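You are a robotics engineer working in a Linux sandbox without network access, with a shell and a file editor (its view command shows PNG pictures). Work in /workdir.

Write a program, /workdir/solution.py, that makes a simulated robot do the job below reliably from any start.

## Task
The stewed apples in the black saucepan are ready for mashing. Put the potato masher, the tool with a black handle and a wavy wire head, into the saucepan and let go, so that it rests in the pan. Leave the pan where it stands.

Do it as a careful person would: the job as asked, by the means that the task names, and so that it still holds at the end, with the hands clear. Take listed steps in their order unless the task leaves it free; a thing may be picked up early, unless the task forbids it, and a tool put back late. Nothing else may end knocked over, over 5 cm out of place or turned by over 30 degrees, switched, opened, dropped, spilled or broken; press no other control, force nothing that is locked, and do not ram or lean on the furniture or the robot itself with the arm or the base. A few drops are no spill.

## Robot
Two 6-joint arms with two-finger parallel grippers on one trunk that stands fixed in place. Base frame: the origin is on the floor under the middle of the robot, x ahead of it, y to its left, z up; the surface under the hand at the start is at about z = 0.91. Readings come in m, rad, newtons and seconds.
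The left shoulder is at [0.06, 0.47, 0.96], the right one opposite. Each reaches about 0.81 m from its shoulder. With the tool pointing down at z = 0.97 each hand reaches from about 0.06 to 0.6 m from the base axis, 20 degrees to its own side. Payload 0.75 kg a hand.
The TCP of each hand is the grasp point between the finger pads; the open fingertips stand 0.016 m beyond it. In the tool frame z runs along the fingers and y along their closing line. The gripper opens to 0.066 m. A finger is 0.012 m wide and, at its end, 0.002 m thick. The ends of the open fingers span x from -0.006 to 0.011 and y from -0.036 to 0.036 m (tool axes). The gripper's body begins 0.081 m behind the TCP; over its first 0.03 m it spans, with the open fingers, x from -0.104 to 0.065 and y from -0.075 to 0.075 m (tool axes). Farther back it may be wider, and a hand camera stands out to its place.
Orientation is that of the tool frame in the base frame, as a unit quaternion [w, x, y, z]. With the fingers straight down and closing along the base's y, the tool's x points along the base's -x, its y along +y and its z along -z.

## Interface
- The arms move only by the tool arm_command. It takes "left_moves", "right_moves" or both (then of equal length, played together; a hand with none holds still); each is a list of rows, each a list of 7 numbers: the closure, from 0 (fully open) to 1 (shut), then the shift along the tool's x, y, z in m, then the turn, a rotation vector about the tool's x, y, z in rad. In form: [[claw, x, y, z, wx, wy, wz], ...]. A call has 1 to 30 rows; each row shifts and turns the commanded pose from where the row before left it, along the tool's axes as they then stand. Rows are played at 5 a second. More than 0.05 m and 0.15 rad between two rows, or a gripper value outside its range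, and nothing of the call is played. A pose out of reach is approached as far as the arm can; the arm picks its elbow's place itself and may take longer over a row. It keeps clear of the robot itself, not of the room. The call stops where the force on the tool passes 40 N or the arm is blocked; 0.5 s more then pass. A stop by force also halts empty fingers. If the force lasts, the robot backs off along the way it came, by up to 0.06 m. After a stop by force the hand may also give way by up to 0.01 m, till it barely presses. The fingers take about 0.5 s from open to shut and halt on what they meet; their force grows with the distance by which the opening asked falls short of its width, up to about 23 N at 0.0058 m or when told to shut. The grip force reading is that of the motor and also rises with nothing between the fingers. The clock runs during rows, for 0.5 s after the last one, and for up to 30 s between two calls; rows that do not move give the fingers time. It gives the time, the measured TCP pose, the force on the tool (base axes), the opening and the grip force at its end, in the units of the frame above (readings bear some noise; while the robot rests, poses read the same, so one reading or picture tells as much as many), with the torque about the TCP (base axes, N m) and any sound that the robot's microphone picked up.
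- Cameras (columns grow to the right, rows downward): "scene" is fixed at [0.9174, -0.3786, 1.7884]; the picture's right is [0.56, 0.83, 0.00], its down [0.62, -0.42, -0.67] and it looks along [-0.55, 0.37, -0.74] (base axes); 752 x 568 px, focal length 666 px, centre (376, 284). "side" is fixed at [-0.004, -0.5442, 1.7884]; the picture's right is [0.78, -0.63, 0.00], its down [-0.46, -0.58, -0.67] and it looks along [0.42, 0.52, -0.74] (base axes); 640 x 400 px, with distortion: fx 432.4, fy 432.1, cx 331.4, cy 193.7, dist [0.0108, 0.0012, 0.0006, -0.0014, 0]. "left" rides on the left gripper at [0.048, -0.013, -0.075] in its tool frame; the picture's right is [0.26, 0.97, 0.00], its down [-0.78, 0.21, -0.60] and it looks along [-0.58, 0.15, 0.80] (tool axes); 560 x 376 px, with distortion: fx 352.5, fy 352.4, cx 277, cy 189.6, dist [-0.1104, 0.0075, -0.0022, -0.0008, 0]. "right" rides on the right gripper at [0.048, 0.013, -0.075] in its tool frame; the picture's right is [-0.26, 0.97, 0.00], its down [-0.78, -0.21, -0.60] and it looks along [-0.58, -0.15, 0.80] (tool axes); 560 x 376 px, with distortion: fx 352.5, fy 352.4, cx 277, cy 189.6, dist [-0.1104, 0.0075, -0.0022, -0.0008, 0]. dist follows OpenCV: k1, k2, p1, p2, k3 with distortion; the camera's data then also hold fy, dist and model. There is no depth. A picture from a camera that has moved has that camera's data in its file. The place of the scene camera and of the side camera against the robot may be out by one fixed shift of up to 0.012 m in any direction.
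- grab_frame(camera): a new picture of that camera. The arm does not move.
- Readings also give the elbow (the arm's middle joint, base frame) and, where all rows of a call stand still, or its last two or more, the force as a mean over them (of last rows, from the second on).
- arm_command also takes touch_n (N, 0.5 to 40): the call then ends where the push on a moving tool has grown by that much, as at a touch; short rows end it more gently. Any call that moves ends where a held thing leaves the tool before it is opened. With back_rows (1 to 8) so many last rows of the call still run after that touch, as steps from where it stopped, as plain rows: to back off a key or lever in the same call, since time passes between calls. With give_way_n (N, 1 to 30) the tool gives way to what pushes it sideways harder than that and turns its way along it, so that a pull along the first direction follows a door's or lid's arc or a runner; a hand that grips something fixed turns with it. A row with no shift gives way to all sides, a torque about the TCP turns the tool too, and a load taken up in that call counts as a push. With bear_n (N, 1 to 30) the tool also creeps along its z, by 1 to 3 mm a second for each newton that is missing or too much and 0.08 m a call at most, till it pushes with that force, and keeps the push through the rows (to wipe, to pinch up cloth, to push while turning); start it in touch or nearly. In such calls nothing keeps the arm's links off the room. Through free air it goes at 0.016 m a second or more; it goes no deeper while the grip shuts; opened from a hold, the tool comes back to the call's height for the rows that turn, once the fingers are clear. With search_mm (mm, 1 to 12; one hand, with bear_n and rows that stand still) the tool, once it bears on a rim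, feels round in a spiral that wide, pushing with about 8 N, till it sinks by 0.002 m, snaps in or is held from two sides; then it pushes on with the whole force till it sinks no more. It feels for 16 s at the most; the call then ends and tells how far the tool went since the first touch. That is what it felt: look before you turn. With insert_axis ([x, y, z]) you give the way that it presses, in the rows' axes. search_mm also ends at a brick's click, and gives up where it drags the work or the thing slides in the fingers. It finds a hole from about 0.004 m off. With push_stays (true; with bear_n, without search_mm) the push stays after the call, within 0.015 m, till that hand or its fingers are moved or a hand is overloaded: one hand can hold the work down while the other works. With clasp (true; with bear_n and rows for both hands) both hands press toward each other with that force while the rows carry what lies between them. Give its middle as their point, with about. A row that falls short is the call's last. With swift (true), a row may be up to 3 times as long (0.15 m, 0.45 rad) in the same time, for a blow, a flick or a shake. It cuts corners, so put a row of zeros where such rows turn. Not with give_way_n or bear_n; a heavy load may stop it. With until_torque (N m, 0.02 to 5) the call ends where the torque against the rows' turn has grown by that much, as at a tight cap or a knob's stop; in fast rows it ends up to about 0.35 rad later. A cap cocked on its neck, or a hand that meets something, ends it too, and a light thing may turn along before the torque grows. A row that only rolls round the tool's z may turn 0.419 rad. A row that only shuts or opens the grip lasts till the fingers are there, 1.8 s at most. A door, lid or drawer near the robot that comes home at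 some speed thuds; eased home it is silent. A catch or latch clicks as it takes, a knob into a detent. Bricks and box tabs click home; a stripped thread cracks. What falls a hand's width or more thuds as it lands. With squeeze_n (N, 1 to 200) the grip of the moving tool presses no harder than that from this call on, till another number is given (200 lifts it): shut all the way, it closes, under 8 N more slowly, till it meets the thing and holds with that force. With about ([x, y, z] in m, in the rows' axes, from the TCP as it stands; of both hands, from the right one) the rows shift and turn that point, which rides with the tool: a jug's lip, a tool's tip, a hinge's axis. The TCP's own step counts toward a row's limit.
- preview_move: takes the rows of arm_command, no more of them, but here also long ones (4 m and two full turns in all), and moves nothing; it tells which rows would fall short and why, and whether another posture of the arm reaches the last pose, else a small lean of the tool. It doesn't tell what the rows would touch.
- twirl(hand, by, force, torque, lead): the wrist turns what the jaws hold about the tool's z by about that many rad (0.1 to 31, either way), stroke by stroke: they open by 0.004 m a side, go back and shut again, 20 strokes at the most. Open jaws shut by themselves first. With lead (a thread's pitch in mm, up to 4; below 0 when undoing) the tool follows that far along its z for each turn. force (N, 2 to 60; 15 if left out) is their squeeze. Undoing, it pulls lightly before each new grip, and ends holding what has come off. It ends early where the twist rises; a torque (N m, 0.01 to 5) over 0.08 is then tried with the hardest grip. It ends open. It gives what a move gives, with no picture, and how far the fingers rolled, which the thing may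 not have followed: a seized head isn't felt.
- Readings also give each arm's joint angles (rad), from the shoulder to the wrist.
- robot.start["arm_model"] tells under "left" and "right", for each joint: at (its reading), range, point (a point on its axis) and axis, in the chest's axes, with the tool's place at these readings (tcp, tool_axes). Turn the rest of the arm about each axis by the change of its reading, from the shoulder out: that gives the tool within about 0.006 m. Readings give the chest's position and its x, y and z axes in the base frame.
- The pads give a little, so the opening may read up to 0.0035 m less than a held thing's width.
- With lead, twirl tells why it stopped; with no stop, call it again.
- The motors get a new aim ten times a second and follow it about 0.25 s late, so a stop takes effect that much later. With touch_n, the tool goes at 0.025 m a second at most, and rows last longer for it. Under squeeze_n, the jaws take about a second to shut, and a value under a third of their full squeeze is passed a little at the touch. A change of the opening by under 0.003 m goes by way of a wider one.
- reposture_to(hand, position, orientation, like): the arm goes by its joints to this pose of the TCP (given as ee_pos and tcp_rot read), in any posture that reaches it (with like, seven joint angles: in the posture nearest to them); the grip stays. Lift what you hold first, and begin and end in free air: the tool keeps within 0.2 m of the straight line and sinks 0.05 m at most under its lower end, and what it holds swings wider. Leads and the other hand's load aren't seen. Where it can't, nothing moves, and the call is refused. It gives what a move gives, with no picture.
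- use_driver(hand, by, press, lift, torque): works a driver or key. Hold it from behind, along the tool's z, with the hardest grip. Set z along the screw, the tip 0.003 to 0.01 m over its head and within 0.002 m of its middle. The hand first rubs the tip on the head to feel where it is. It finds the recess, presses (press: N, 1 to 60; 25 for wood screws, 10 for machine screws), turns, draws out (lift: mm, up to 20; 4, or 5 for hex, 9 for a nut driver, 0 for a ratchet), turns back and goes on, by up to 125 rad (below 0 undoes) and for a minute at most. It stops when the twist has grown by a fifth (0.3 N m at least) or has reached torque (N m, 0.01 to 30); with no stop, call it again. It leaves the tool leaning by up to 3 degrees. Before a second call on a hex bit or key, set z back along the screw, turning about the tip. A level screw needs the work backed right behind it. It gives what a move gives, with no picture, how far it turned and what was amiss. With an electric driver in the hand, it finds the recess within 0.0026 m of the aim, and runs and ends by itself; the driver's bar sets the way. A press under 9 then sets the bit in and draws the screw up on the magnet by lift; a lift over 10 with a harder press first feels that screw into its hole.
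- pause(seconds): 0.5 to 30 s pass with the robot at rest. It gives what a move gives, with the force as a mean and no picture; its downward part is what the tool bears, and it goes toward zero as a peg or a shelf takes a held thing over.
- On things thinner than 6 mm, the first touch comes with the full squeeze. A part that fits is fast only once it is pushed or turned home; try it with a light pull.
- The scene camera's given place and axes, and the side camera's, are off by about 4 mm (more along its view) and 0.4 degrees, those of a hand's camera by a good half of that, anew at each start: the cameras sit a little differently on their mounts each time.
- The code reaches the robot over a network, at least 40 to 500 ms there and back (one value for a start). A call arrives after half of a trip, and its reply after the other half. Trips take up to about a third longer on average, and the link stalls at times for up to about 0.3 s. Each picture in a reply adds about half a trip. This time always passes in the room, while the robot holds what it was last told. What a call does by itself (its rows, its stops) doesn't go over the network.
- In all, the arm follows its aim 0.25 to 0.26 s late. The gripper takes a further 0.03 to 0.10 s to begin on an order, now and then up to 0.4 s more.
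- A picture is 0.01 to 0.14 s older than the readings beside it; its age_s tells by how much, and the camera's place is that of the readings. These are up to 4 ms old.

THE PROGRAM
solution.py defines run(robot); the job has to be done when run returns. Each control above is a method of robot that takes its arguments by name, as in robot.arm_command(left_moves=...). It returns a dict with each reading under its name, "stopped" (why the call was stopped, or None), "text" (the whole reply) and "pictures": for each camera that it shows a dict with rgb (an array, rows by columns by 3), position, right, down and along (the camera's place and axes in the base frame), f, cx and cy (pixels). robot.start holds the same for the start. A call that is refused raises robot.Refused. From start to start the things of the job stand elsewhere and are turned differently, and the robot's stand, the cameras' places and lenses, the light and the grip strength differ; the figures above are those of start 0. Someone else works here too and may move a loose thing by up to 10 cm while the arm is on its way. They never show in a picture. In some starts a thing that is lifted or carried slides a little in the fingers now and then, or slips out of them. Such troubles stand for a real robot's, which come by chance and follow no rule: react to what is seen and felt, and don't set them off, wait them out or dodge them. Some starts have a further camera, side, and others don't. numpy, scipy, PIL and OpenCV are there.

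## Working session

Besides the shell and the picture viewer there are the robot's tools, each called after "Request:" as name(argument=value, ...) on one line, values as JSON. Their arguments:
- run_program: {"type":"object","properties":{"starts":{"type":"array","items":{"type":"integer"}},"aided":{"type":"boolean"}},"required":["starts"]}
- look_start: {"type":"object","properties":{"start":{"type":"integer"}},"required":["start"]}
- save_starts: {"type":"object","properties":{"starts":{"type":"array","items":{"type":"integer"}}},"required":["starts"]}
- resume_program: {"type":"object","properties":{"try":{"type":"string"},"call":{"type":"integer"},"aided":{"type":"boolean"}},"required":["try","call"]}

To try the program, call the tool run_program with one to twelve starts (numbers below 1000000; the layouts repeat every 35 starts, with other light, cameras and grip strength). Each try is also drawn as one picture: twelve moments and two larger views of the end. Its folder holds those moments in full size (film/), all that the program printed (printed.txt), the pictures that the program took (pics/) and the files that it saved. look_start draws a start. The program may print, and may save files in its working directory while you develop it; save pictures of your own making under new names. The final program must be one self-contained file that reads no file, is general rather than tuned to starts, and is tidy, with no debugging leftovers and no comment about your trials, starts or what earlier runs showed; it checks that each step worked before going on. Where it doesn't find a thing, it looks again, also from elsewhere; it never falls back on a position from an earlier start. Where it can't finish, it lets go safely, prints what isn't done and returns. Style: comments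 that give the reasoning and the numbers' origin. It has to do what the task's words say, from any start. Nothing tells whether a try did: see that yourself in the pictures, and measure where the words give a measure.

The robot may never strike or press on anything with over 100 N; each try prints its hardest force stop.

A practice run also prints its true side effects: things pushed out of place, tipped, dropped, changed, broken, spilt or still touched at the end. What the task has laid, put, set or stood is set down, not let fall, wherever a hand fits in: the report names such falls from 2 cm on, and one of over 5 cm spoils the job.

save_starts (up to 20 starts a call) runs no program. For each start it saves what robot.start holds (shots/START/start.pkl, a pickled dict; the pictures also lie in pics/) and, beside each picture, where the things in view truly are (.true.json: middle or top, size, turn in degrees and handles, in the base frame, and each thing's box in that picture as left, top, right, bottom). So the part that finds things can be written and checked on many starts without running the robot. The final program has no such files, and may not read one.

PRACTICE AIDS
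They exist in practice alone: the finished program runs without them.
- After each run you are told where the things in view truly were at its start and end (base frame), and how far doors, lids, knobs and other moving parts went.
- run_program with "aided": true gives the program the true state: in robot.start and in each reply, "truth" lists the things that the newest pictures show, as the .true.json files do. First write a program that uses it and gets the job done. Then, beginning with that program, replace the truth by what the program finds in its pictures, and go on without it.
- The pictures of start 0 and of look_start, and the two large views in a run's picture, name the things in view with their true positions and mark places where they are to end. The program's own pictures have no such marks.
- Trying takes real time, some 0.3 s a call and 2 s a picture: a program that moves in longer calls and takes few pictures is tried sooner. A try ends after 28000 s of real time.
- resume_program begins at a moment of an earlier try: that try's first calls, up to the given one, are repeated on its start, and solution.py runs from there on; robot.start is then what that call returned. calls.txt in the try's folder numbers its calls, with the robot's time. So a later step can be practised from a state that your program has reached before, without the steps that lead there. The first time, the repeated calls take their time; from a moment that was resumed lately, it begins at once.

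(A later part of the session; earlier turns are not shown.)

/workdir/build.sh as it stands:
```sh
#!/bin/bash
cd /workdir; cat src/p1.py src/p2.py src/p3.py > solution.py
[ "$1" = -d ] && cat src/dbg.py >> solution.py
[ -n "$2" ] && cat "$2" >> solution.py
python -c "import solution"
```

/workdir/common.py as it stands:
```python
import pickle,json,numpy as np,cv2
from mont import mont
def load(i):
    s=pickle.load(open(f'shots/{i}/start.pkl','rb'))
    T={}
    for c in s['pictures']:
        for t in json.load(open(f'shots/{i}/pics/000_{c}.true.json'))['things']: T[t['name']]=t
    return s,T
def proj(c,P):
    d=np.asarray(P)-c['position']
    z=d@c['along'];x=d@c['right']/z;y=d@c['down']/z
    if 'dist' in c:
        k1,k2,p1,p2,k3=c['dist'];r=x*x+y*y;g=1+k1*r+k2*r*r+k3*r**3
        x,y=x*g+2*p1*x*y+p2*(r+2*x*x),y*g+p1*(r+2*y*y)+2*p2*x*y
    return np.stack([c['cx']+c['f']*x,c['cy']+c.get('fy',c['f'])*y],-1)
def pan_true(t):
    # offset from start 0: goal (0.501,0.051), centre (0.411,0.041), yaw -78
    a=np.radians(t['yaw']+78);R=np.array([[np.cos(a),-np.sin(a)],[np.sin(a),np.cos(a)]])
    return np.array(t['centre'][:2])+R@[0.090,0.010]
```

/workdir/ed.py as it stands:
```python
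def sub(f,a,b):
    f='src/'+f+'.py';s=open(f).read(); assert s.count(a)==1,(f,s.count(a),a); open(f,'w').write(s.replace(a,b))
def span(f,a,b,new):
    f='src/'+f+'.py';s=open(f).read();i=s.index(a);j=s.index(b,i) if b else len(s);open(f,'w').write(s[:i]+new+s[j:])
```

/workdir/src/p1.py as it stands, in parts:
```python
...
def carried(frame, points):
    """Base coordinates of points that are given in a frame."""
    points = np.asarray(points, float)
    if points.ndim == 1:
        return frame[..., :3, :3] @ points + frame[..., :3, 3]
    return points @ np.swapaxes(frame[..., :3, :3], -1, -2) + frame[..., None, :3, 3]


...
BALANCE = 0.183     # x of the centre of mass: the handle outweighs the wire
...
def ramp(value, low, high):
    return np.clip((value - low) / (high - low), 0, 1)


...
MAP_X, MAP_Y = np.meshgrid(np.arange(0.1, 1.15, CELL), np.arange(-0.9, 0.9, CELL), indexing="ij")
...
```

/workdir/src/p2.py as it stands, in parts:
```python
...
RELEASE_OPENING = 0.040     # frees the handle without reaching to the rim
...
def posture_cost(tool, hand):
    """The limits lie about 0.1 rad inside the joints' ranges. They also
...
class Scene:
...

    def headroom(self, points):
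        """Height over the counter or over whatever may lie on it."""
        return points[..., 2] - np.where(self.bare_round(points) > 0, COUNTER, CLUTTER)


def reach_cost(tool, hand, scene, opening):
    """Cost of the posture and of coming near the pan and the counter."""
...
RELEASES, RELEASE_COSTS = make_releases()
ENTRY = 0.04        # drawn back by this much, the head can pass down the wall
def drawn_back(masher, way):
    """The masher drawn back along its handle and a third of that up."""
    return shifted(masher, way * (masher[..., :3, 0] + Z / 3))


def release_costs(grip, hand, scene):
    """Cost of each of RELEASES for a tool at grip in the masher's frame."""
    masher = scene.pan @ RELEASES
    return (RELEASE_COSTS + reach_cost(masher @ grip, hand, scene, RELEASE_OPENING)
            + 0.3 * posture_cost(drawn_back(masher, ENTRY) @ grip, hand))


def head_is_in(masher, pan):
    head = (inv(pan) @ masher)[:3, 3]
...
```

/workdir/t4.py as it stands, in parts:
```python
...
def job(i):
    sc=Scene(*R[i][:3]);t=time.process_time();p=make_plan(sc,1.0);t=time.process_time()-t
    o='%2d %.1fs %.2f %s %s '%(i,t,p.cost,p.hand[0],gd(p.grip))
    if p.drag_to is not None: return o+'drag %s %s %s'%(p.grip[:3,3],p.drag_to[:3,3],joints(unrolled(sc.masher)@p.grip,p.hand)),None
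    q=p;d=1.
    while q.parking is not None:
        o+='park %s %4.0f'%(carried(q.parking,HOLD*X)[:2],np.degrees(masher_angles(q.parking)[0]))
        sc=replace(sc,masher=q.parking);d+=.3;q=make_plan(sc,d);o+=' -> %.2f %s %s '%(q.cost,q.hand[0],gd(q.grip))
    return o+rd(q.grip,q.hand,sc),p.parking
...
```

View /workdir/v/z.png

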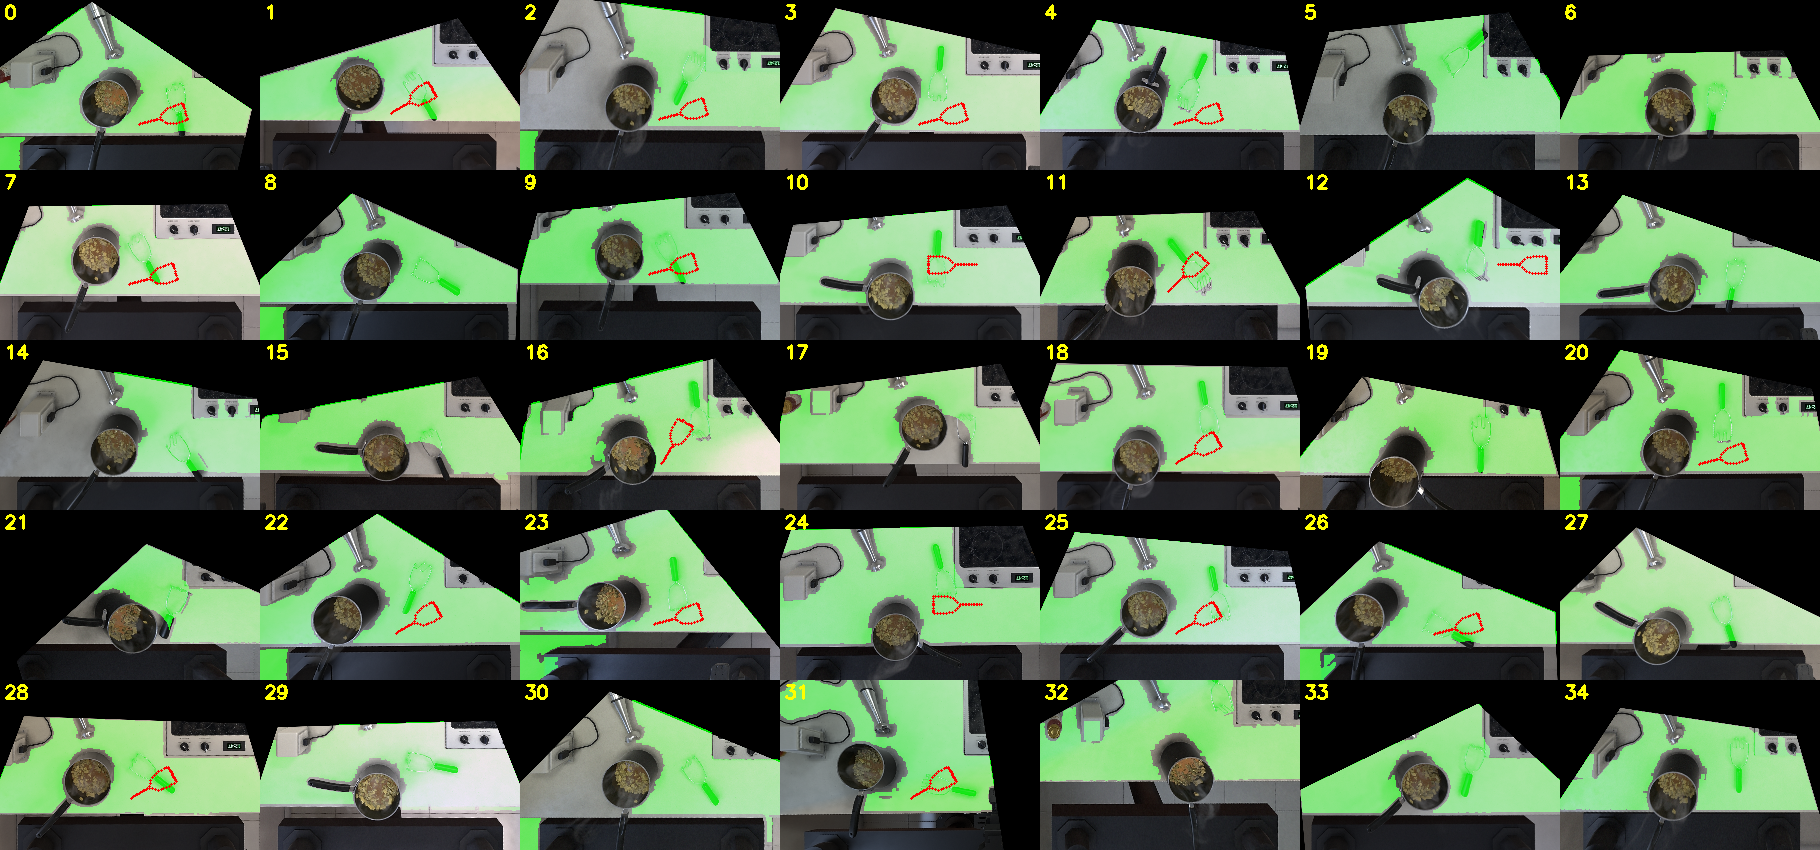

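```bash
cd /workdir; export OMP_NUM_THREADS=1; cp -r src src_bak3; python - <<'E'
from ed import *
sub('p2','''    def headroom(self, points):''','''    def front_edge(self):
        """The x at which the counter begins."""
        bare = self.bare > 0
        return np.median(MAP_X[bare.argmax(0), 0][bare.any(0)])

    def headroom(self, points):''')
sub('p2','''    masher = scene.pan @ RELEASES
    return (RELEASE_COSTS + reach_cost(masher @ grip, hand, scene, RELEASE_OPENING)
            + 0.3 * posture_cost(drawn_back(masher, ENTRY) @ grip, hand))''','''    masher = scene.pan @ RELEASES
    # If it slips out near the counter's edge, it may fall to the floor.
    inland = carried(masher, BALANCE * X)[:, 0] - scene.front_edge()
    return (RELEASE_COSTS + ramp(inland, 0.14, 0.04)
            + reach_cost(masher @ grip, hand, scene, RELEASE_OPENING)
            + 0.3 * posture_cost(drawn_back(masher, ENTRY) @ grip, hand))''')
E
sed -i "s/o='%2d %.1fs %.2f %s %s '%(i,t,p.cost/o='%2d e%.2f %.1fs %.2f %s %s '%(i,sc.front_edge(),t,p.cost/" t4.py; python t4.py
```

```text
100 2015
 0 e0.29 1.7s 1.76 r (-26 -0  1) park [ 0.35 -0.12]  105 -> 0.66 l ( 30 -0  1) rel 0.12 ang [101.  22. -20.] gap 0 com [0.48 0.14] end [0.47 0.21]
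 1 e0.35 1.4s 1.35 r (-18 -0  1) park [ 0.43 -0.07]  120 -> 0.19 l ( 30 -0  1) rel 0.12 ang [ 96.  22. -20.] gap 0 com [0.54 0.25] end [0.54 0.31]
 2 e0.32 1.5s 2.58 r ( 22  0 -1) park [ 0.38 -0.12]  105 -> 1.08 l ( 30 -8  1) rel 0.26 ang [ 95.  24. -20.] gap 1 com [0.53 0.16] end [0.53 0.22]
 3 e0.30 1.4s 2.55 r (-42  0 -1) park [ 0.35 -0.12]  105 -> 0.66 l ( 30 -8  1) rel 0.20 ang [ 84.  24. -20.] gap 1 com [0.51 0.13] end [0.52 0.19]
 4 e0.31 1.2s 2.53 r (-42  8 -1) park [ 0.35 -0.1 ]  105 -> 0.03 l ( 30 -0  1) rel 0.01 ang [118.  23. -10.] gap 0 com [0.47 0.19] end [0.44 0.24]
 5 e0.30 2.1s 0.79 r ( -0 51  1) drag [-0.   -0.01  0.02] [ 0.36 -0.15  0.97] [ 0.53  0.89  0.87  0.32  0.53 -0.41]
 6 e0.29 1.5s 1.87 l ( 30 16  1) rel 0.26 ang [-140.   24.   10.] gap 1 com [0.43 0.03] end [ 0.38 -0.01]
 7 e0.33 1.6s 1.43 r (  6 -0  1) park [ 0.4  -0.07]  105 -> 0.24 l ( 30 -0  1) rel 0.22 ang [ 98.  22. -20.] gap 0 com [0.56 0.24] end [0.56 0.3 ]
 8 e0.29 1.1s 1.73 r ( 22  8  1) rel 1.51 ang [-67.  26.  40.] gap 2 com [ 0.53 -0.03] end [ 0.55 -0.08]
 9 e0.39 1.1s 2.58 r ( -2 -8  1) park [ 0.45 -0.07]  105 -> 0.85 l ( 30 -8  1) rel 0.22 ang [104.  24. -20.] gap 1 com [0.57 0.23] end [0.56 0.29]
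10 e0.29 1.2s 2.21 r (-42  0 -1) park [ 0.48 -0.22]  -75 -> 1.15 r ( 30  8  1) rel 0.92 ang [-65.  26.  30.] gap 2 com [0.43 0.02] end [ 0.46 -0.04]
11 e0.29 1.0s 1.12 r (-42  0 -1) park [ 0.4  -0.05]  135 -> 0.03 l ( 22 -0  1) rel 0.02 ang [ 69.  23. -10.] gap 0 com [0.52 0.25] end [0.54 0.31]
12 e0.29 0.6s 1.35 r (-42  0 -1) park [ 0.48 -0.42]   90 -> 0.23 r ( 30 -0  1) rel 0.22 ang [-82.  23.  20.] gap 0 com [ 0.43 -0.06] end [ 0.44 -0.12]
13 e0.29 0.3s 0.82 r ( 22 -0  1) rel 0.69 ang [-77.  23.  30.] gap 0 com [ 0.44 -0.04] end [ 0.45 -0.1 ]
14 e0.29 1.0s 1.91 r ( 22  8  1) rel 1.58 ang [-69.  26.  40.] gap 2 com [ 0.53 -0.03] end [ 0.55 -0.08]
15 e0.30 0.2s 0.68 r ( 22 -0  1) rel 0.60 ang [-70.  23.  30.] gap 0 com [ 0.46 -0.05] end [ 0.48 -0.11]
16 e0.29 1.0s 2.91 r (-42  0 -1) park [ 0.4 -0.1]  150 -> 1.05 l ( 30  8  1) rel 0.31 ang [ 59.  22. -20.] gap 0 com [0.51 0.19] end [0.54 0.25]
17 e0.34 1.0s 1.20 r ( 22  8  1) rel 0.88 ang [-88.  24.  30.] gap 1 com [ 0.56 -0.13] end [ 0.57 -0.19]
18 e0.30 2.1s 1.38 r (-42  0 -1) park [ 0.38 -0.1 ]  120 -> 0.04 l ( 30 -0  1) rel 0.01 ang [57. 24. -0.] gap 0 com [0.45 0.22] end [0.48 0.27]
19 e0.29 1.8s 2.34 r ( 30 -0  1) rel 2.33 ang [-61.  26.  40.] gap 2 com [0.43 0.05] end [ 0.46 -0.01]
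20 e0.30 1.2s 2.20 r (-42  0 -1) park [ 0.35 -0.12]  105 -> 0.37 l ( 30 -0  1) rel 0.11 ang [ 97.  23. -10.] gap 0 com [0.48 0.16] end [0.47 0.22]
21 e0.29 0.5s 1.80 r ( 22  8  1) rel 1.47 ang [-60.  26.  40.] gap 2 com [0.48 0.01] end [ 0.51 -0.04]
22 e0.29 1.9s 1.13 r ( 30 -0  1) park [ 0.38 -0.1 ]  120 -> 0.03 l ( 30 -0  1) rel 0.01 ang [105.  24.  -0.] gap 0 com [0.47 0.22] end [0.45 0.28]
23 e0.34 0.9s 2.32 r (-42  0 -1) park [ 0.4 -0.1]  105 -> 0.94 l ( 30 -0  1) rel 0.55 ang [148.  24.   0.] gap 0 com [0.43 0.17] end [0.37 0.2 ]
24 e0.29 2.3s 0.38 r (-46 -2 -1) drag [-0.   -0.01  0.02] [ 0.47 -0.22  0.96] [ 0.61  0.53  1.43 -0.52  0.56  0.76]
25 e0.29 1.9s 1.36 r (-34  0 -1) park [ 0.38 -0.1 ]  120 -> 0.21 l ( 30 -0  1) rel 0.13 ang [ 69.  22. -20.] gap 0 com [0.53 0.19] end [0.55 0.24]
26 e0.28 1.3s 1.05 r (-26 -0  1) park [ 0.35 -0.1 ]  105 -> 0.03 l ( 30 -0  1) rel 0.01 ang [90. 24.  0.] gap 0 com [0.5  0.33] end [0.5  0.39]
27 e0.29 1.3s 1.34 r ( 22  8  1) rel 1.03 ang [-54.  24.  30.] gap 1 com [0.4  0.04] end [ 0.43 -0.01]
28 e0.29 1.5s 1.06 r ( -2 -0  1) park [ 0.4  -0.07]  120 -> 0.02 l ( 30 -0  1) rel 0.01 ang [ 77.  23. -10.] gap 0 com [0.51 0.27] end [0.53 0.33]
29 e0.33 1.1s 1.05 r ( 22  8  1) rel 0.83 ang [-65.  24.  30.] gap 1 com [ 0.48 -0.02] end [ 0.5  -0.08]
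30 e0.28 1.4s 2.09 r ( 22  8  1) rel 1.87 ang [-73.  26.  40.] gap 2 com [ 0.54 -0.04] end [ 0.56 -0.09]
31 e0.30 0.9s 1.10 r (-26 -0  1) park [ 0.4  -0.07]  120 -> 0.02 l ( 30 -0  1) rel 0.01 ang [117.  24.  -0.] gap 0 com [0.47 0.23] end [0.44 0.28]
32 e0.46 1.2s 12.26 r (-72  7 -1) drag [-0.01 -0.01  0.03] [ 0.54 -0.31  0.96] [ 0.26  1.31  0.28  0.14  0.35 -0.16]
33 e0.29 1.1s 1.85 r ( 30  8  1) rel 1.58 ang [-76.  27.  40.] gap 3 com [ 0.5  -0.01] end [ 0.52 -0.07]
34 e0.30 1.8s 1.71 r ( 30  8  1) rel 1.48 ang [-83.  27.  40.] gap 3 com [ 0.5  -0.03] end [ 0.51 -0.09]
```

```bash
cd /workdir; ./build.sh -d
```

```text
(no output)
```

Request:
run_program(starts=[80,81,82,83,85,86,89,91,94,97,99,103], aided=true)

```text
start 80: the program ran to its end; ended at 133 s after 48 calls; force stops 0; side effects: none; picture: runs/021_start80/film.png
truly, at the start (base frame, m): potato masher middle [0.529, -0.134, 0.939], turned -94.0 degrees; saucepan middle [0.397, 0.182, 0.981], turned -173.0 degrees; blender plug middle [0.63, 0.447, 0.978], turned 0.0 degrees; back right burner knob middle [0.617, -0.415, 0.926], turned to 0.0 degrees (shut 0.0, open 245.0); lid middle [0.6, 0.68, 1.002], turned 90.0 degrees; front right burner knob middle [0.617, -0.315, 0.926], turned to 230.0 degrees (shut 0.0, open 245.0); honey jar middle [0.6, 0.68, 0.958], turned 90.0 degrees
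truly, at the end (base frame, m): potato masher middle [0.411, 0.06, 1.017], turned -143.0 degrees; saucepan middle [0.397, 0.182, 0.981], turned -173.0 degrees; blender plug middle [0.63, 0.447, 0.978], turned 0.0 degrees; lid middle [0.6, 0.68, 1.002], turned 90.0 degrees; back right burner knob middle [0.617, -0.415, 0.926], turned to 0.0 degrees (shut 0.0, open 245.0); honey jar middle [0.6, 0.68, 0.958], turned 90.0 degrees; front right burner knob middle [0.617, -0.315, 0.926], turned to 230.0 degrees (shut 0.0, open 245.0)
truly, parts that move: back right burner knob turns from 0 (shut) to 245 (open) degrees: 0 at the start, 0 to 0 on the way, 0 at the end; front right burner knob turns from 0 (shut) to 245 (open) degrees: 230 at the start, 230 to 230 on the way, 230 at the end; oven knob turns from 0 (shut) to 245 (open) degrees: 0 at the start, 0 to 0 on the way, 0 at the end; blender rotor turns from 0 (shut) to 360 (open) degrees: 0 at the start, 0 to 0 on the way, 0 at the end
Done: the masher rests in the saucepan.

start 81: the program ran to its end; ended at 164 s after 62 calls; force stops 0; side effects: none; picture: runs/021_start81/film.png
truly, at the start (base frame, m): potato masher middle [0.519, -0.082, 0.939], turned -50.0 degrees; saucepan middle [0.418, 0.219, 0.981], turned -120.0 degrees; blender plug middle [0.63, 0.497, 0.978], turned 0.0 degrees; back right burner knob middle [0.617, -0.365, 0.926], turned to 0.0 degrees (shut 0.0, open 245.0); lid middle [0.6, 0.73, 1.002], turned 90.0 degrees; oven knob middle [0.617, -0.655, 0.926], turned to 0.0 degrees (shut 0.0, open 245.0); front right burner knob middle [0.617, -0.265, 0.926], turned to 230.0 degrees (shut 0.0, open 245.0); honey jar middle [0.6, 0.73, 0.958], turned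 90.0 degrees
truly, at the end (base frame, m): potato masher middle [0.498, 0.196, 1.015], turned -23.0 degrees; saucepan middle [0.418, 0.219, 0.981], turned -120.0 degrees; blender plug middle [0.63, 0.497, 0.978], turned 0.0 degrees; back right burner knob middle [0.617, -0.365, 0.926], turned to 0.0 degrees (shut 0.0, open 245.0); lid middle [0.6, 0.73, 1.002], turned 90.0 degrees; oven knob middle [0.617, -0.655, 0.926], turned to 0.0 degrees (shut 0.0, open 245.0); honey jar middle [0.6, 0.73, 0.958], turned 90.0 degrees
truly, parts that move: back right burner knob turns from 0 (shut) to 245 (open) degrees: 0 at the start, 0 to 0 on the way, 0 at the end; oven knob turns from 0 (shut) to 245 (open) degrees: 0 at the start, 0 to 0 on the way, 0 at the end; front right burner knob turns from 0 (shut) to 245 (open) degrees: 230 at the start, 230 to 230 on the way, 230 at the end; blender rotor turns from 0 (shut) to 360 (open) degrees: 0 at the start, 0 to 0 on the way, 0 at the end
Trying again: the masher slipped out of the fingers
Trying again: the masher slipped out of the fingers
Done: the masher rests in the saucepan.

start 82: the program ran to its end; ended at 120 s after 49 calls; force stops 0; side effects: none; picture: runs/021_start82/film.png
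truly, at the start (base frame, m): potato masher middle [0.588, -0.214, 0.939], turned -101.0 degrees; saucepan middle [0.432, 0.111, 0.981], turned -179.0 degrees; lid middle [0.6, 0.58, 1.002], turned 90.0 degrees; honey jar middle [0.6, 0.58, 0.958], turned 90.0 degrees; blender plug middle [0.63, 0.347, 0.978], turned 0.0 degrees; back right burner knob middle [0.617, -0.515, 0.926], turned to 0.0 degrees (shut 0.0, open 245.0); front right burner knob middle [0.617, -0.415, 0.926], turned to 230.0 degrees (shut 0.0, open 245.0)
truly, at the end (base frame, m): potato masher middle [0.421, -0.01, 1.015], turned -176.0 degrees; saucepan middle [0.432, 0.112, 0.981], turned -179.0 degrees; lid middle [0.6, 0.58, 1.002], turned 90.0 degrees; honey jar middle [0.6, 0.58, 0.958], turned 90.0 degrees; blender plug middle [0.63, 0.347, 0.978], turned 0.0 degrees; back right burner knob middle [0.617, -0.515, 0.926], turned to 0.0 degrees (shut 0.0, open 245.0); front right burner knob middle [0.617, -0.415, 0.926], turned to 230.0 degrees (shut 0.0, open 245.0)
truly, parts that move: back right burner knob turns from 0 (shut) to 245 (open) degrees: 0 at the start, 0 to 0 on the way, 0 at the end; front right burner knob turns from 0 (shut) to 245 (open) degrees: 230 at the start, 230 to 230 on the way, 230 at the end; blender rotor turns from 0 (shut) to 360 (open) degrees: 0 at the start, 0 to 0 on the way, 0 at the end
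Done: the masher rests in the saucepan.

start 83: the program ran to its end; ended at 141 s after 62 calls; force stops 0; side effects: none; picture: runs/021_start83/film.png
truly, at the start (base frame, m): potato masher middle [0.379, -0.223, 0.939], turned 79.0 degrees; saucepan middle [0.392, 0.127, 0.981], turned -156.0 degrees; blender plug middle [0.63, 0.447, 0.978], turned 0.0 degrees; back right burner knob middle [0.617, -0.415, 0.926], turned to 0.0 degrees (shut 0.0, open 245.0); lid middle [0.6, 0.68, 1.002], turned 90.0 degrees; honey jar middle [0.6, 0.68, 0.958], turned 90.0 degrees; front right burner knob middle [0.617, -0.315, 0.926], turned to 230.0 degrees (shut 0.0, open 245.0)
truly, at the end (base frame, m): potato masher middle [0.431, 0.006, 1.018], turned -161.0 degrees; saucepan middle [0.392, 0.127, 0.981], turned -155.0 degrees; blender plug middle [0.63, 0.447, 0.978], turned 0.0 degrees; lid middle [0.6, 0.68, 1.002], turned 90.0 degrees; back right burner knob middle [0.617, -0.415, 0.926], turned to 0.0 degrees (shut 0.0, open 245.0); honey jar middle [0.6, 0.68, 0.958], turned 90.0 degrees; front right burner knob middle [0.617, -0.315, 0.926], turned to 230.0 degrees (shut 0.0, open 245.0)
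truly, parts that move: back right burner knob turns from 0 (shut) to 245 (open) degrees: 0 at the start, 0 to 0 on the way, 0 at the end; front right burner knob turns from 0 (shut) to 245 (open) degrees: 230 at the start, 230 to 230 on the way, 230 at the end; blender rotor turns from 0 (shut) to 360 (open) degrees: 0 at the start, 0 to 0 on the way, 0 at the end
Trying again: held like this, the masher can't be set into the pan
Done: the masher rests in the saucepan.

start 85: the program ran to its end; ended at 68 s after 32 calls; force stops 0; side effects: none; picture: runs/021_start85/film.png
truly, at the start (base frame, m): potato masher middle [0.383, -0.226, 0.939], turned 114.0 degrees; saucepan middle [0.416, 0.124, 0.981], turned -168.0 degrees; lid middle [0.6, 0.63, 1.002], turned 90.0 degrees; blender plug middle [0.63, 0.397, 0.978], turned 0.0 degrees; back right burner knob middle [0.617, -0.465, 0.926], turned to 0.0 degrees (shut 0.0, open 245.0); honey jar middle [0.6, 0.63, 0.958], turned 90.0 degrees; front right burner knob middle [0.617, -0.365, 0.926], turned to 230.0 degrees (shut 0.0, open 245.0)
truly, at the end (base frame, m): potato masher middle [0.431, -0.003, 1.02], turned -150.0 degrees; saucepan middle [0.416, 0.124, 0.981], turned -168.0 degrees; lid middle [0.6, 0.63, 1.002], turned 90.0 degrees; blender plug middle [0.63, 0.397, 0.978], turned 0.0 degrees; back right burner knob middle [0.617, -0.465, 0.926], turned to 0.0 degrees (shut 0.0, open 245.0); honey jar middle [0.6, 0.63, 0.958], turned 90.0 degrees; front right burner knob middle [0.617, -0.365, 0.926], turned to 230.0 degrees (shut 0.0, open 245.0)
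truly, parts that move: back right burner knob turns from 0 (shut) to 245 (open) degrees: 0 at the start, 0 to 0 on the way, 0 at the end; front right burner knob turns from 0 (shut) to 245 (open) degrees: 230 at the start, 230 to 230 on the way, 230 at the end; blender rotor turns from 0 (shut) to 360 (open) degrees: 0 at the start, 0 to 0 on the way, 0 at the end
Done: the masher rests in the saucepan.

start 86: the program ran to its end; ended at 124 s after 52 calls; force stops 0; side effects: none; picture: runs/021_start86/film.png
truly, at the start (base frame, m): potato masher middle [0.627, -0.212, 0.939], turned -85.0 degrees; saucepan middle [0.409, 0.19, 0.981], turned -138.0 degrees; lid middle [0.6, 0.63, 1.002], turned 90.0 degrees; blender plug middle [0.63, 0.397, 0.978], turned 0.0 degrees; back right burner knob middle [0.617, -0.465, 0.926], turned to 0.0 degrees (shut 0.0, open 245.0); honey jar middle [0.6, 0.63, 0.958], turned 90.0 degrees; front right burner knob middle [0.617, -0.365, 0.926], turned to 230.0 degrees (shut 0.0, open 245.0)
truly, at the end (base frame, m): potato masher middle [0.482, 0.142, 1.017], turned -50.0 degrees; saucepan middle [0.409, 0.19, 0.981], turned -138.0 degrees; blender plug middle [0.63, 0.397, 0.978], turned 0.0 degrees; back right burner knob middle [0.617, -0.465, 0.926], turned to 0.0 degrees (shut 0.0, open 245.0); front right burner knob middle [0.617, -0.365, 0.926], turned to 230.0 degrees (shut 0.0, open 245.0)
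truly, parts that move: back right burner knob turns from 0 (shut) to 245 (open) degrees: 0 at the start, 0 to 0 on the way, 0 at the end; front right burner knob turns from 0 (shut) to 245 (open) degrees: 230 at the start, 230 to 230 on the way, 230 at the end
Done: the masher rests in the saucepan.

start 89: the program ran to its end; ended at 76 s after 34 calls; force stops 0; side effects: none; picture: runs/021_start89/film.png
truly, at the start (base frame, m): potato masher middle [0.45, -0.252, 0.94], turned 89.0 degrees; saucepan middle [0.381, 0.023, 0.981], turned 0.0 degrees; lid middle [0.6, 0.63, 1.002], turned 90.0 degrees; blender plug middle [0.63, 0.397, 0.978], turned 0.0 degrees; back right burner knob middle [0.617, -0.465, 0.926], turned to 0.0 degrees (shut 0.0, open 245.0); honey jar middle [0.6, 0.63, 0.958], turned 90.0 degrees; front right burner knob middle [0.617, -0.365, 0.926], turned to 230.0 degrees (shut 0.0, open 245.0)
truly, at the end (base frame, m): potato masher middle [0.402, 0.08, 1.016], turned -132.0 degrees; saucepan middle [0.381, 0.023, 0.981], turned 0.0 degrees; lid middle [0.6, 0.63, 1.002], turned 90.0 degrees; blender plug middle [0.63, 0.397, 0.978], turned 0.0 degrees; honey jar middle [0.6, 0.63, 0.958], turned 90.0 degrees; back right burner knob middle [0.617, -0.465, 0.926], turned to 0.0 degrees (shut 0.0, open 245.0); front right burner knob middle [0.617, -0.365, 0.926], turned to 230.0 degrees (shut 0.0, open 245.0)
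truly, parts that move: back right burner knob turns from 0 (shut) to 245 (open) degrees: 0 at the start, 0 to 0 on the way, 0 at the end; front right burner knob turns from 0 (shut) to 245 (open) degrees: 230 at the start, 230 to 230 on the way, 230 at the end
Done: the masher rests in the saucepan.

start 91: the program ran to its end; ended at 74 s after 33 calls; force stops 0; side effects: none; picture: runs/021_start91/film.png
truly, at the start (base frame, m): potato masher middle [0.447, -0.183, 0.939], turned 75.0 degrees; saucepan middle [0.432, 0.169, 0.981], turned -168.0 degrees; lid middle [0.6, 0.63, 1.002], turned 90.0 degrees; blender plug middle [0.63, 0.397, 0.978], turned 0.0 degrees; back right burner knob middle [0.617, -0.465, 0.926], turned to 0.0 degrees (shut 0.0, open 245.0); honey jar middle [0.6, 0.63, 0.958], turned 90.0 degrees; front right burner knob middle [0.617, -0.365, 0.926], turned to 230.0 degrees (shut 0.0, open 245.0)
truly, at the end (base frame, m): potato masher middle [0.459, 0.048, 1.021], turned -155.0 degrees; saucepan middle [0.432, 0.169, 0.981], turned -168.0 degrees; lid middle [0.6, 0.63, 1.002], turned 90.0 degrees; blender plug middle [0.63, 0.397, 0.978], turned 0.0 degrees; honey jar middle [0.6, 0.63, 0.958], turned 90.0 degrees; back right burner knob middle [0.617, -0.465, 0.926], turned to 0.0 degrees (shut 0.0, open 245.0); front right burner knob middle [0.617, -0.365, 0.926], turned to 230.0 degrees (shut 0.0, open 245.0)
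truly, parts that move: back right burner knob turns from 0 (shut) to 245 (open) degrees: 0 at the start, 0 to 0 on the way, 0 at the end; front right burner knob turns from 0 (shut) to 245 (open) degrees: 230 at the start, 230 to 230 on the way, 230 at the end; blender rotor turns from 0 (shut) to 360 (open) degrees: 0 at the start, 0 to 0 on the way, 0 at the end
Done: the masher rests in the saucepan.

start 94: the program ran to its end; ended at 156 s after 62 calls; force stops 0; side effects: none; picture: runs/021_start94/film.png
truly, at the start (base frame, m): potato masher middle [0.665, -0.158, 0.939], turned -77.0 degrees; saucepan middle [0.398, -0.026, 0.981], turned 2.0 degrees; blender plug middle [0.63, 0.447, 0.978], turned 0.0 degrees; back right burner knob middle [0.617, -0.415, 0.926], turned to 0.0 degrees (shut 0.0, open 245.0); lid middle [0.6, 0.68, 1.002], turned 90.0 degrees; honey jar middle [0.6, 0.68, 0.958], turned 90.0 degrees; front right burner knob middle [0.617, -0.315, 0.926], turned to 230.0 degrees (shut 0.0, open 245.0)
truly, at the end (base frame, m): potato masher middle [0.418, 0.038, 1.016], turned -142.0 degrees; saucepan middle [0.398, -0.026, 0.981], turned 2.0 degrees; blender plug middle [0.63, 0.447, 0.978], turned 0.0 degrees; lid middle [0.6, 0.68, 1.002], turned 90.0 degrees; back right burner knob middle [0.617, -0.415, 0.926], turned to 0.0 degrees (shut 0.0, open 245.0); honey jar middle [0.6, 0.68, 0.958], turned 90.0 degrees; front right burner knob middle [0.617, -0.315, 0.926], turned to 230.0 degrees (shut 0.0, open 245.0)
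truly, parts that move: back right burner knob turns from 0 (shut) to 245 (open) degrees: 0 at the start, 0 to 0 on the way, 0 at the end; front right burner knob turns from 0 (shut) to 245 (open) degrees: 230 at the start, 230 to 230 on the way, 230 at the end; blender rotor turns from 0 (shut) to 360 (open) degrees: 0 at the start, 0 to 0 on the way, 0 at the end; oven knob turns from 0 (shut) to 245 (open) degrees: 0 at the start, 0 to 0 on the way, 0 at the end
Done: the masher rests in the saucepan.

start 97: the program ran to its end; ended at 288 s after 120 calls; force stops 0; side effects: none; picture: runs/021_start97/film.png
truly, at the start (base frame, m): potato masher middle [0.396, -0.192, 0.939], turned 107.0 degrees; saucepan middle [0.382, 0.192, 0.981], turned 167.0 degrees; blender plug middle [0.63, 0.447, 0.978], turned 0.0 degrees; back right burner knob middle [0.617, -0.415, 0.926], turned to 0.0 degrees (shut 0.0, open 245.0); lid middle [0.6, 0.68, 1.002], turned 90.0 degrees; honey jar middle [0.6, 0.68, 0.958], turned 90.0 degrees; front right burner knob middle [0.617, -0.315, 0.926], turned to 230.0 degrees (shut 0.0, open 245.0)
truly, at the end (base frame, m): potato masher middle [0.365, 0.075, 1.014], turned -123.0 degrees; saucepan middle [0.382, 0.192, 0.981], turned 167.0 degrees; blender plug middle [0.63, 0.447, 0.978], turned 0.0 degrees; lid middle [0.6, 0.68, 1.002], turned 90.0 degrees; back right burner knob middle [0.617, -0.415, 0.926], turned to 0.0 degrees (shut 0.0, open 245.0); honey jar middle [0.6, 0.68, 0.958], turned 90.0 degrees; front right burner knob middle [0.617, -0.315, 0.926], turned to 230.0 degrees (shut 0.0, open 245.0)
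truly, parts that move: back right burner knob turns from 0 (shut) to 245 (open) degrees: 0 at the start, 0 to 0 on the way, 0 at the end; front right burner knob turns from 0 (shut) to 245 (open) degrees: 230 at the start, 230 to 230 on the way, 230 at the end; blender rotor turns from 0 (shut) to 360 (open) degrees: 0 at the start, 0 to 0 on the way, 0 at the end
Trying again: held like this, the masher can't be set into the pan
Trying again: held like this, the masher can't be set into the pan
Trying again: the masher slipped out of the fingers
Trying again: the masher slipped out of the fingers
Done: the masher rests in the saucepan.

start 99: the program ran to its end; ended at 166 s after 67 calls; force stops 0; side effects: none; picture: runs/021_start99/film.png
truly, at the start (base frame, m): potato masher middle [0.545, -0.207, 0.939], turned 167.0 degrees; saucepan middle [0.447, 0.152, 0.981], turned -173.0 degrees; lid middle [0.65, 0.63, 1.002], turned 90.0 degrees; blender plug middle [0.68, 0.397, 0.978], turned 0.0 degrees; back right burner knob middle [0.667, -0.465, 0.926], turned to 0.0 degrees (shut 0.0, open 245.0); honey jar middle [0.65, 0.63, 0.958], turned 90.0 degrees; front right burner knob middle [0.667, -0.365, 0.926], turned to 230.0 degrees (shut 0.0, open 245.0)
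truly, at the end (base frame, m): potato masher middle [0.468, 0.028, 1.006], turned 39.0 degrees; saucepan middle [0.447, 0.152, 0.981], turned -173.0 degrees; lid middle [0.65, 0.63, 1.002], turned 90.0 degrees; blender plug middle [0.68, 0.397, 0.978], turned 0.0 degrees; honey jar middle [0.65, 0.63, 0.958], turned 90.0 degrees; back right burner knob middle [0.667, -0.465, 0.926], turned to 0.0 degrees (shut 0.0, open 245.0)
truly, parts that move: back right burner knob turns from 0 (shut) to 245 (open) degrees: 0 at the start, 0 to 0 on the way, 0 at the end; front right burner knob turns from 0 (shut) to 245 (open) degrees: 230 at the start, 230 to 230 on the way, 230 at the end; blender rotor turns from 0 (shut) to 360 (open) degrees: 0 at the start, 0 to 0 on the way, 0 at the end
Trying again: the masher slipped out of the fingers
Trying again: the masher slipped out of the fingers
Done: the masher rests in the saucepan.

start 103: the program ran to its end; ended at 74 s after 31 calls; force stops 0; side effects: none; picture: runs/021_start103/film.png
truly, at the start (base frame, m): potato masher middle [0.507, -0.193, 0.939], turned 77.0 degrees; saucepan middle [0.415, 0.12, 0.981], turned -124.0 degrees; lid middle [0.6, 0.63, 1.002], turned 90.0 degrees; blender plug middle [0.63, 0.397, 0.978], turned 0.0 degrees; back right burner knob middle [0.617, -0.465, 0.926], turned to 0.0 degrees (shut 0.0, open 245.0); honey jar middle [0.6, 0.63, 0.958], turned 90.0 degrees; front right burner knob middle [0.617, -0.365, 0.926], turned to 230.0 degrees (shut 0.0, open 245.0)
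truly, at the end (base frame, m): potato masher middle [0.488, 0.031, 1.014], turned -154.0 degrees; saucepan middle [0.415, 0.12, 0.981], turned -124.0 degrees; lid middle [0.6, 0.63, 1.002], turned 90.0 degrees; blender plug middle [0.63, 0.397, 0.978], turned 0.0 degrees; honey jar middle [0.6, 0.63, 0.958], turned 90.0 degrees; back right burner knob middle [0.617, -0.465, 0.926], turned to 0.0 degrees (shut 0.0, open 245.0); front right burner knob middle [0.617, -0.365, 0.926], turned to 230.0 degrees (shut 0.0, open 245.0)
truly, parts that move: back right burner knob turns from 0 (shut) to 245 (open) degrees: 0 at the start, 0 to 0 on the way, 0 at the end; front right burner knob turns from 0 (shut) to 245 (open) degrees: 230 at the start, 230 to 230 on the way, 230 at the end; blender rotor turns from 0 (shut) to 360 (open) degrees: 0 at the start, 0 to 0 on the way, 0 at the end
Done: the masher rests in the saucepan.
```

```bash
cd /workdir; export OMP_NUM_THREADS=1; python ev.py -h 021_start97 021_start83 021_start99 021_start81 2>&1 | cut -c1-200; python ev.py -h 021_ | grep -E "==| rim " | cut -c1-200
```

```text
== 021_start97
  2 locate 0.57 [ 396 -188  941] [-162   -4   -2] err [0 4 2]
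  2 plan 1.52 right (22 8 1)  
  16 take held 0.68 [154   3] (2 11 1) [5 2 2]
  19 recover/park held 0.66 [154   1] (-1 13 1) [8 0 1]
  26 locate 0.61 [ 424 -176  940] [-152   -4   -1] err [1 5 1]
  26 plan 1.38 right (22 8 1)  
  40 take held 0.61 [152   4] (5 12 1) [4 1 0]
  43 recover/park held 0.71 [152   4] (5 13 1) [ 5 -1  2]
  50 locate 0.62 [ 427 -174  941] [-152   -5   -2] err [0 4 2]
  50 plan 1.38 right (22 8 1)  
  63 take held 0.53 [156   2] (22 12 1) [4 1 1]
  64 put_in/travel/follow/track/play row 12 (right hand): the held thing left the tool; the commanded of 26 [ 9. 11.  6.] [ 0.86  0.12  1.58 -0.32  0.84 -0.24]
  69 locate 0.53 [483 -56 942] [-120   -7   43] err [0 4 2]
  69 plan 1.38 right (22 8 1)  
  88 locate 0.57 [501 -59 941] [-122   -4   -1] err [0 5 2]
  88 plan 1.38 right (22 8 1)  
  102 take held 0.39 [158   2] (22 7 1) [ 2  2 -3]
  104 put_in held 0.46 [157   3] (21 9 1) [ 2  4 -1]
  108 put_in held 0.53 [157   2] (21 8 1) [ 1  4 -1]
  110 put_in held 0.52 [158   2] (21 7 1) [ 0  4 -1]
  110 rim 0.41 held 0.52 d [-3  4 -3] margin -5 m est 50 true 53 z 1037
  112 put_in held 0.45 [158   3] (19 6 1) [ 1  5 -2]
  112 rim 0.76 held 0.45 d [-2 -1  2] margin 16 m est 30 true 33 z 1020
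  120 locate 0.67 [ 366   80 1019] [-52  24  41] err [1 5 5]
== 021_start83
  2 locate 0.44 [ 374 -221  943] [170  -4   0] err [-5  2  4]
  2 plan 0.71 right (22 0 1)  
  14 take held 0.57 [156   2] (22 1 1) [0 9 3]
  17 put_in held 0.35 [151  10] (-7 6 1) [-6 29 -6]
  23 recover/park held 0.43 [149   8] (-7 8 1) [ 10  -6 -15]
  30 locate 0.52 [ 392 -223  942] [140  -5  -1] err [-6  1  3]
  30 plan 0.53 right (30 8 1)  
  43 take held 0.39 [156   3] (30 7 1) [2 6 1]
  46 put_in held 0.53 [154   3] (30 11 1) [-5  9  3]
  50 put_in held 0.50 [154   3] (29 9 1) [-5 11  2]
  53 put_in held 0.46 [156   3] (29 9 1) [-5 12  1]
  53 rim 0.78 held 0.46 d [-3 -2 -2] margin 4 m est 41 true 46 z 1036
  55 put_in held 0.37 [156   4] (29 8 1) [-5 12  1]
  55 rim 0.76 held 0.37 d [-1  0 -1] margin 13 m est 32 true 37 z 1025
  62 locate 0.71 [ 424    7 1019] [-73  23   9] err [-7  1  1]
== 021_start99
  2 locate 0.61 [ 546 -211  947] [-102   -5    1] err [ 1 -4  8]
  2 plan 1.18 right (30 8 1)  
  14 take held 0.42 [155   4] (30 7 1) [ 0 -3  3]
  15 put_in/travel/follow/track/play row 9 (right hand): the held thing left the tool; the commanded  of 19 [7. 4. 6.] [ 0.42  0.18  1.4   0.48  0.93 -1.45]
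  20 locate 0.56 [ 550 -153  947] [-90  -5   2] err [ 0 -4  8]
  20 plan 1.20 right (30 8 1)  
  32 take held 0.38 [156   4] (29 8 1) [ 1 -1  4]
  33 put_in/travel/follow/track/play row 10 (right hand): the held thing left the tool; the commanded of 19 [7. 4. 5.] [ 0.47  0.3   1.16  0.41  1.1  -1.5 ]
  38 locate 0.54 [ 526 -102  991] [-58 -31   8] err [  3 -11  16]
  38 plan 1.87 right (22 16 1)  
  50 take held 0.38 [155   1] (24 9 1) [  4 -11  17]
  52 put_in held 0.50 [155  -1] (23 7 1) [-6 -8  6]
  56 put_in held 0.51 [152  -2] (24 6 1) [-6 -9 10]
  58 put_in held 0.41 [153  -3] (23 7 1) [-6 -8 10]
  58 rim 0.50 held 0.41 d [ 2 -2  3] margin 3 m est 43 true 52 z 1015
  60 put_in held 0.36 [154  -2] (24 4 1) [-5 -7  9]
  60 rim 0.60 held 0.36 d [ 2  3 -1] margin 15 m est 31 true 39 z 1014
  67 locate 0.68 [ 461   25 1021] [-62  24  29] err [-7 -3 15]
== 021_start81
  2 locate 0.55 [512 -93 942] [40 -3 -1] err [ -7 -11   3]
  2 plan 1.13 right (-42 0 -1) park [ 375 -100] 120 
  11 take held 0.59 [155   2] (-41 2 -1) [-5  0 -5]
  12 park/travel/follow/track/play row 18 (right hand): the held thing left the tool; the commanded of 22 [-8. -8. -2.] [ 0.63  0.38  1.42  0.53  1.1  -1.33]
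  17 locate 0.55 [ 451 -142  941] [85 -5  0] err [-5 -7  2]
  17 plan 1.10 right (-42 0 -1) park [ 375 -100] 120 
  25 take held 0.34 [158   7] (-52 0 -1) [-4  1 -9]
  31 locate 0.47 [ 394 -149  945] [114  -5  -1] err [-5 -8  6]
  31 plan 0.40 left (30 0 1)  
  43 take held 0.44 [156  -4] (30 -4 1) [ 8 10 -2]
  45 put_in held 0.77 [151  -2] (20 -5 1) [-2  4  0]
  49 put_in held 0.57 [150  -3] (16 -1 1) [-1  6 -1]
  51 put_in held 0.49 [150  -3] (16 -3 1) [-1  6 -1]
  51 rim 0.75 held 0.49 d [ 8  5 -4] margin 7 m est 38 true 39 z 1034
  53 put_in held 0.44 [152  -3] (15 -8 1) [ 0  6 -3]
  53 rim 0.60 held 0.44 d [1 0 0] margin 15 m est 29 true 30 z 1020
  61 locate 0.64 [ 493  190 1017] [ 70  24 -10] err [-5 -6  2]
== 021_start103
  22 rim 0.65 held 0.45 d [ 2 -2  0] margin 3 m est 43 true 44 z 1031
  24 rim 0.69 held 0.47 d [-1  0 -1] margin 16 m est 30 true 31 z 1022
== 021_start80
  39 rim 0.68 held 0.42 d [ 2 -1 -2] margin 3 m est 44 true 46 z 1036
  41 rim 0.67 held 0.37 d [ 0  0 -1] margin 17 m est 29 true 32 z 1025
== 021_start81
  51 rim 0.75 held 0.49 d [ 8  5 -4] margin 7 m est 38 true 39 z 1034
  53 rim 0.60 held 0.44 d [1 0 0] margin 15 m est 29 true 30 z 1020
== 021_start82
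  39 rim 0.78 held 0.43 d [-2  6  0] margin -6 m est 51 true 49 z 1030
  42 rim 0.72 held 0.41 d [1 1 1] margin 13 m est 33 true 32 z 1015
== 021_start83
  53 rim 0.78 held 0.46 d [-3 -2 -2] margin 4 m est 41 true 46 z 1036
  55 rim 0.76 held 0.37 d [-1  0 -1] margin 13 m est 32 true 37 z 1025
== 021_start85
  23 rim 0.61 held 0.46 d [ 4 -5  0] margin 8 m est 38 true 43 z 1037
  25 rim 0.62 held 0.39 d [ 0 -1  0] margin 16 m est 30 true 36 z 1026
== 021_start86
  43 rim 0.72 held 0.46 d [10  7  1] margin 13 m est 33 true 34 z 1032
  45 rim 0.66 held 0.50 d [ 2  0 -1] margin 16 m est 30 true 31 z 1023
== 021_start89
  24 rim 0.53 held 0.43 d [ 1  6 -1] margin 1 m est 47 true 52 z 1031
  27 rim 0.50 held 0.44 d [2 2 0] margin 18 m est 29 true 34 z 1021
== 021_start91
  24 rim 0.69 held 0.41 d [ 6 -3  3] margin 3 m est 44 true 47 z 1032
  26 rim 0.72 held 0.45 d [ 0  0 -1] margin 23 m est 22 true 32 z 1026
== 021_start94
  53 rim 0.43 held 0.45 d [2 2 1] margin 2 m est 44 true 49 z 1031
  55 rim 0.64 held 0.40 d [ 1  3 -1] margin 15 m est 31 true 34 z 1025
== 021_start97
  110 rim 0.41 held 0.52 d [-3  4 -3] margin -5 m est 50 true 53 z 1037
  112 rim 0.76 held 0.45 d [-2 -1  2] margin 16 m est 30 true 33 z 1020
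== 021_start99
  58 rim 0.50 held 0.41 d [ 2 -2  3] margin 3 m est 43 true 52 z 1015
  60 rim 0.60 held 0.36 d [ 2  3 -1] margin 15 m est 31 true 39 z 1014
```

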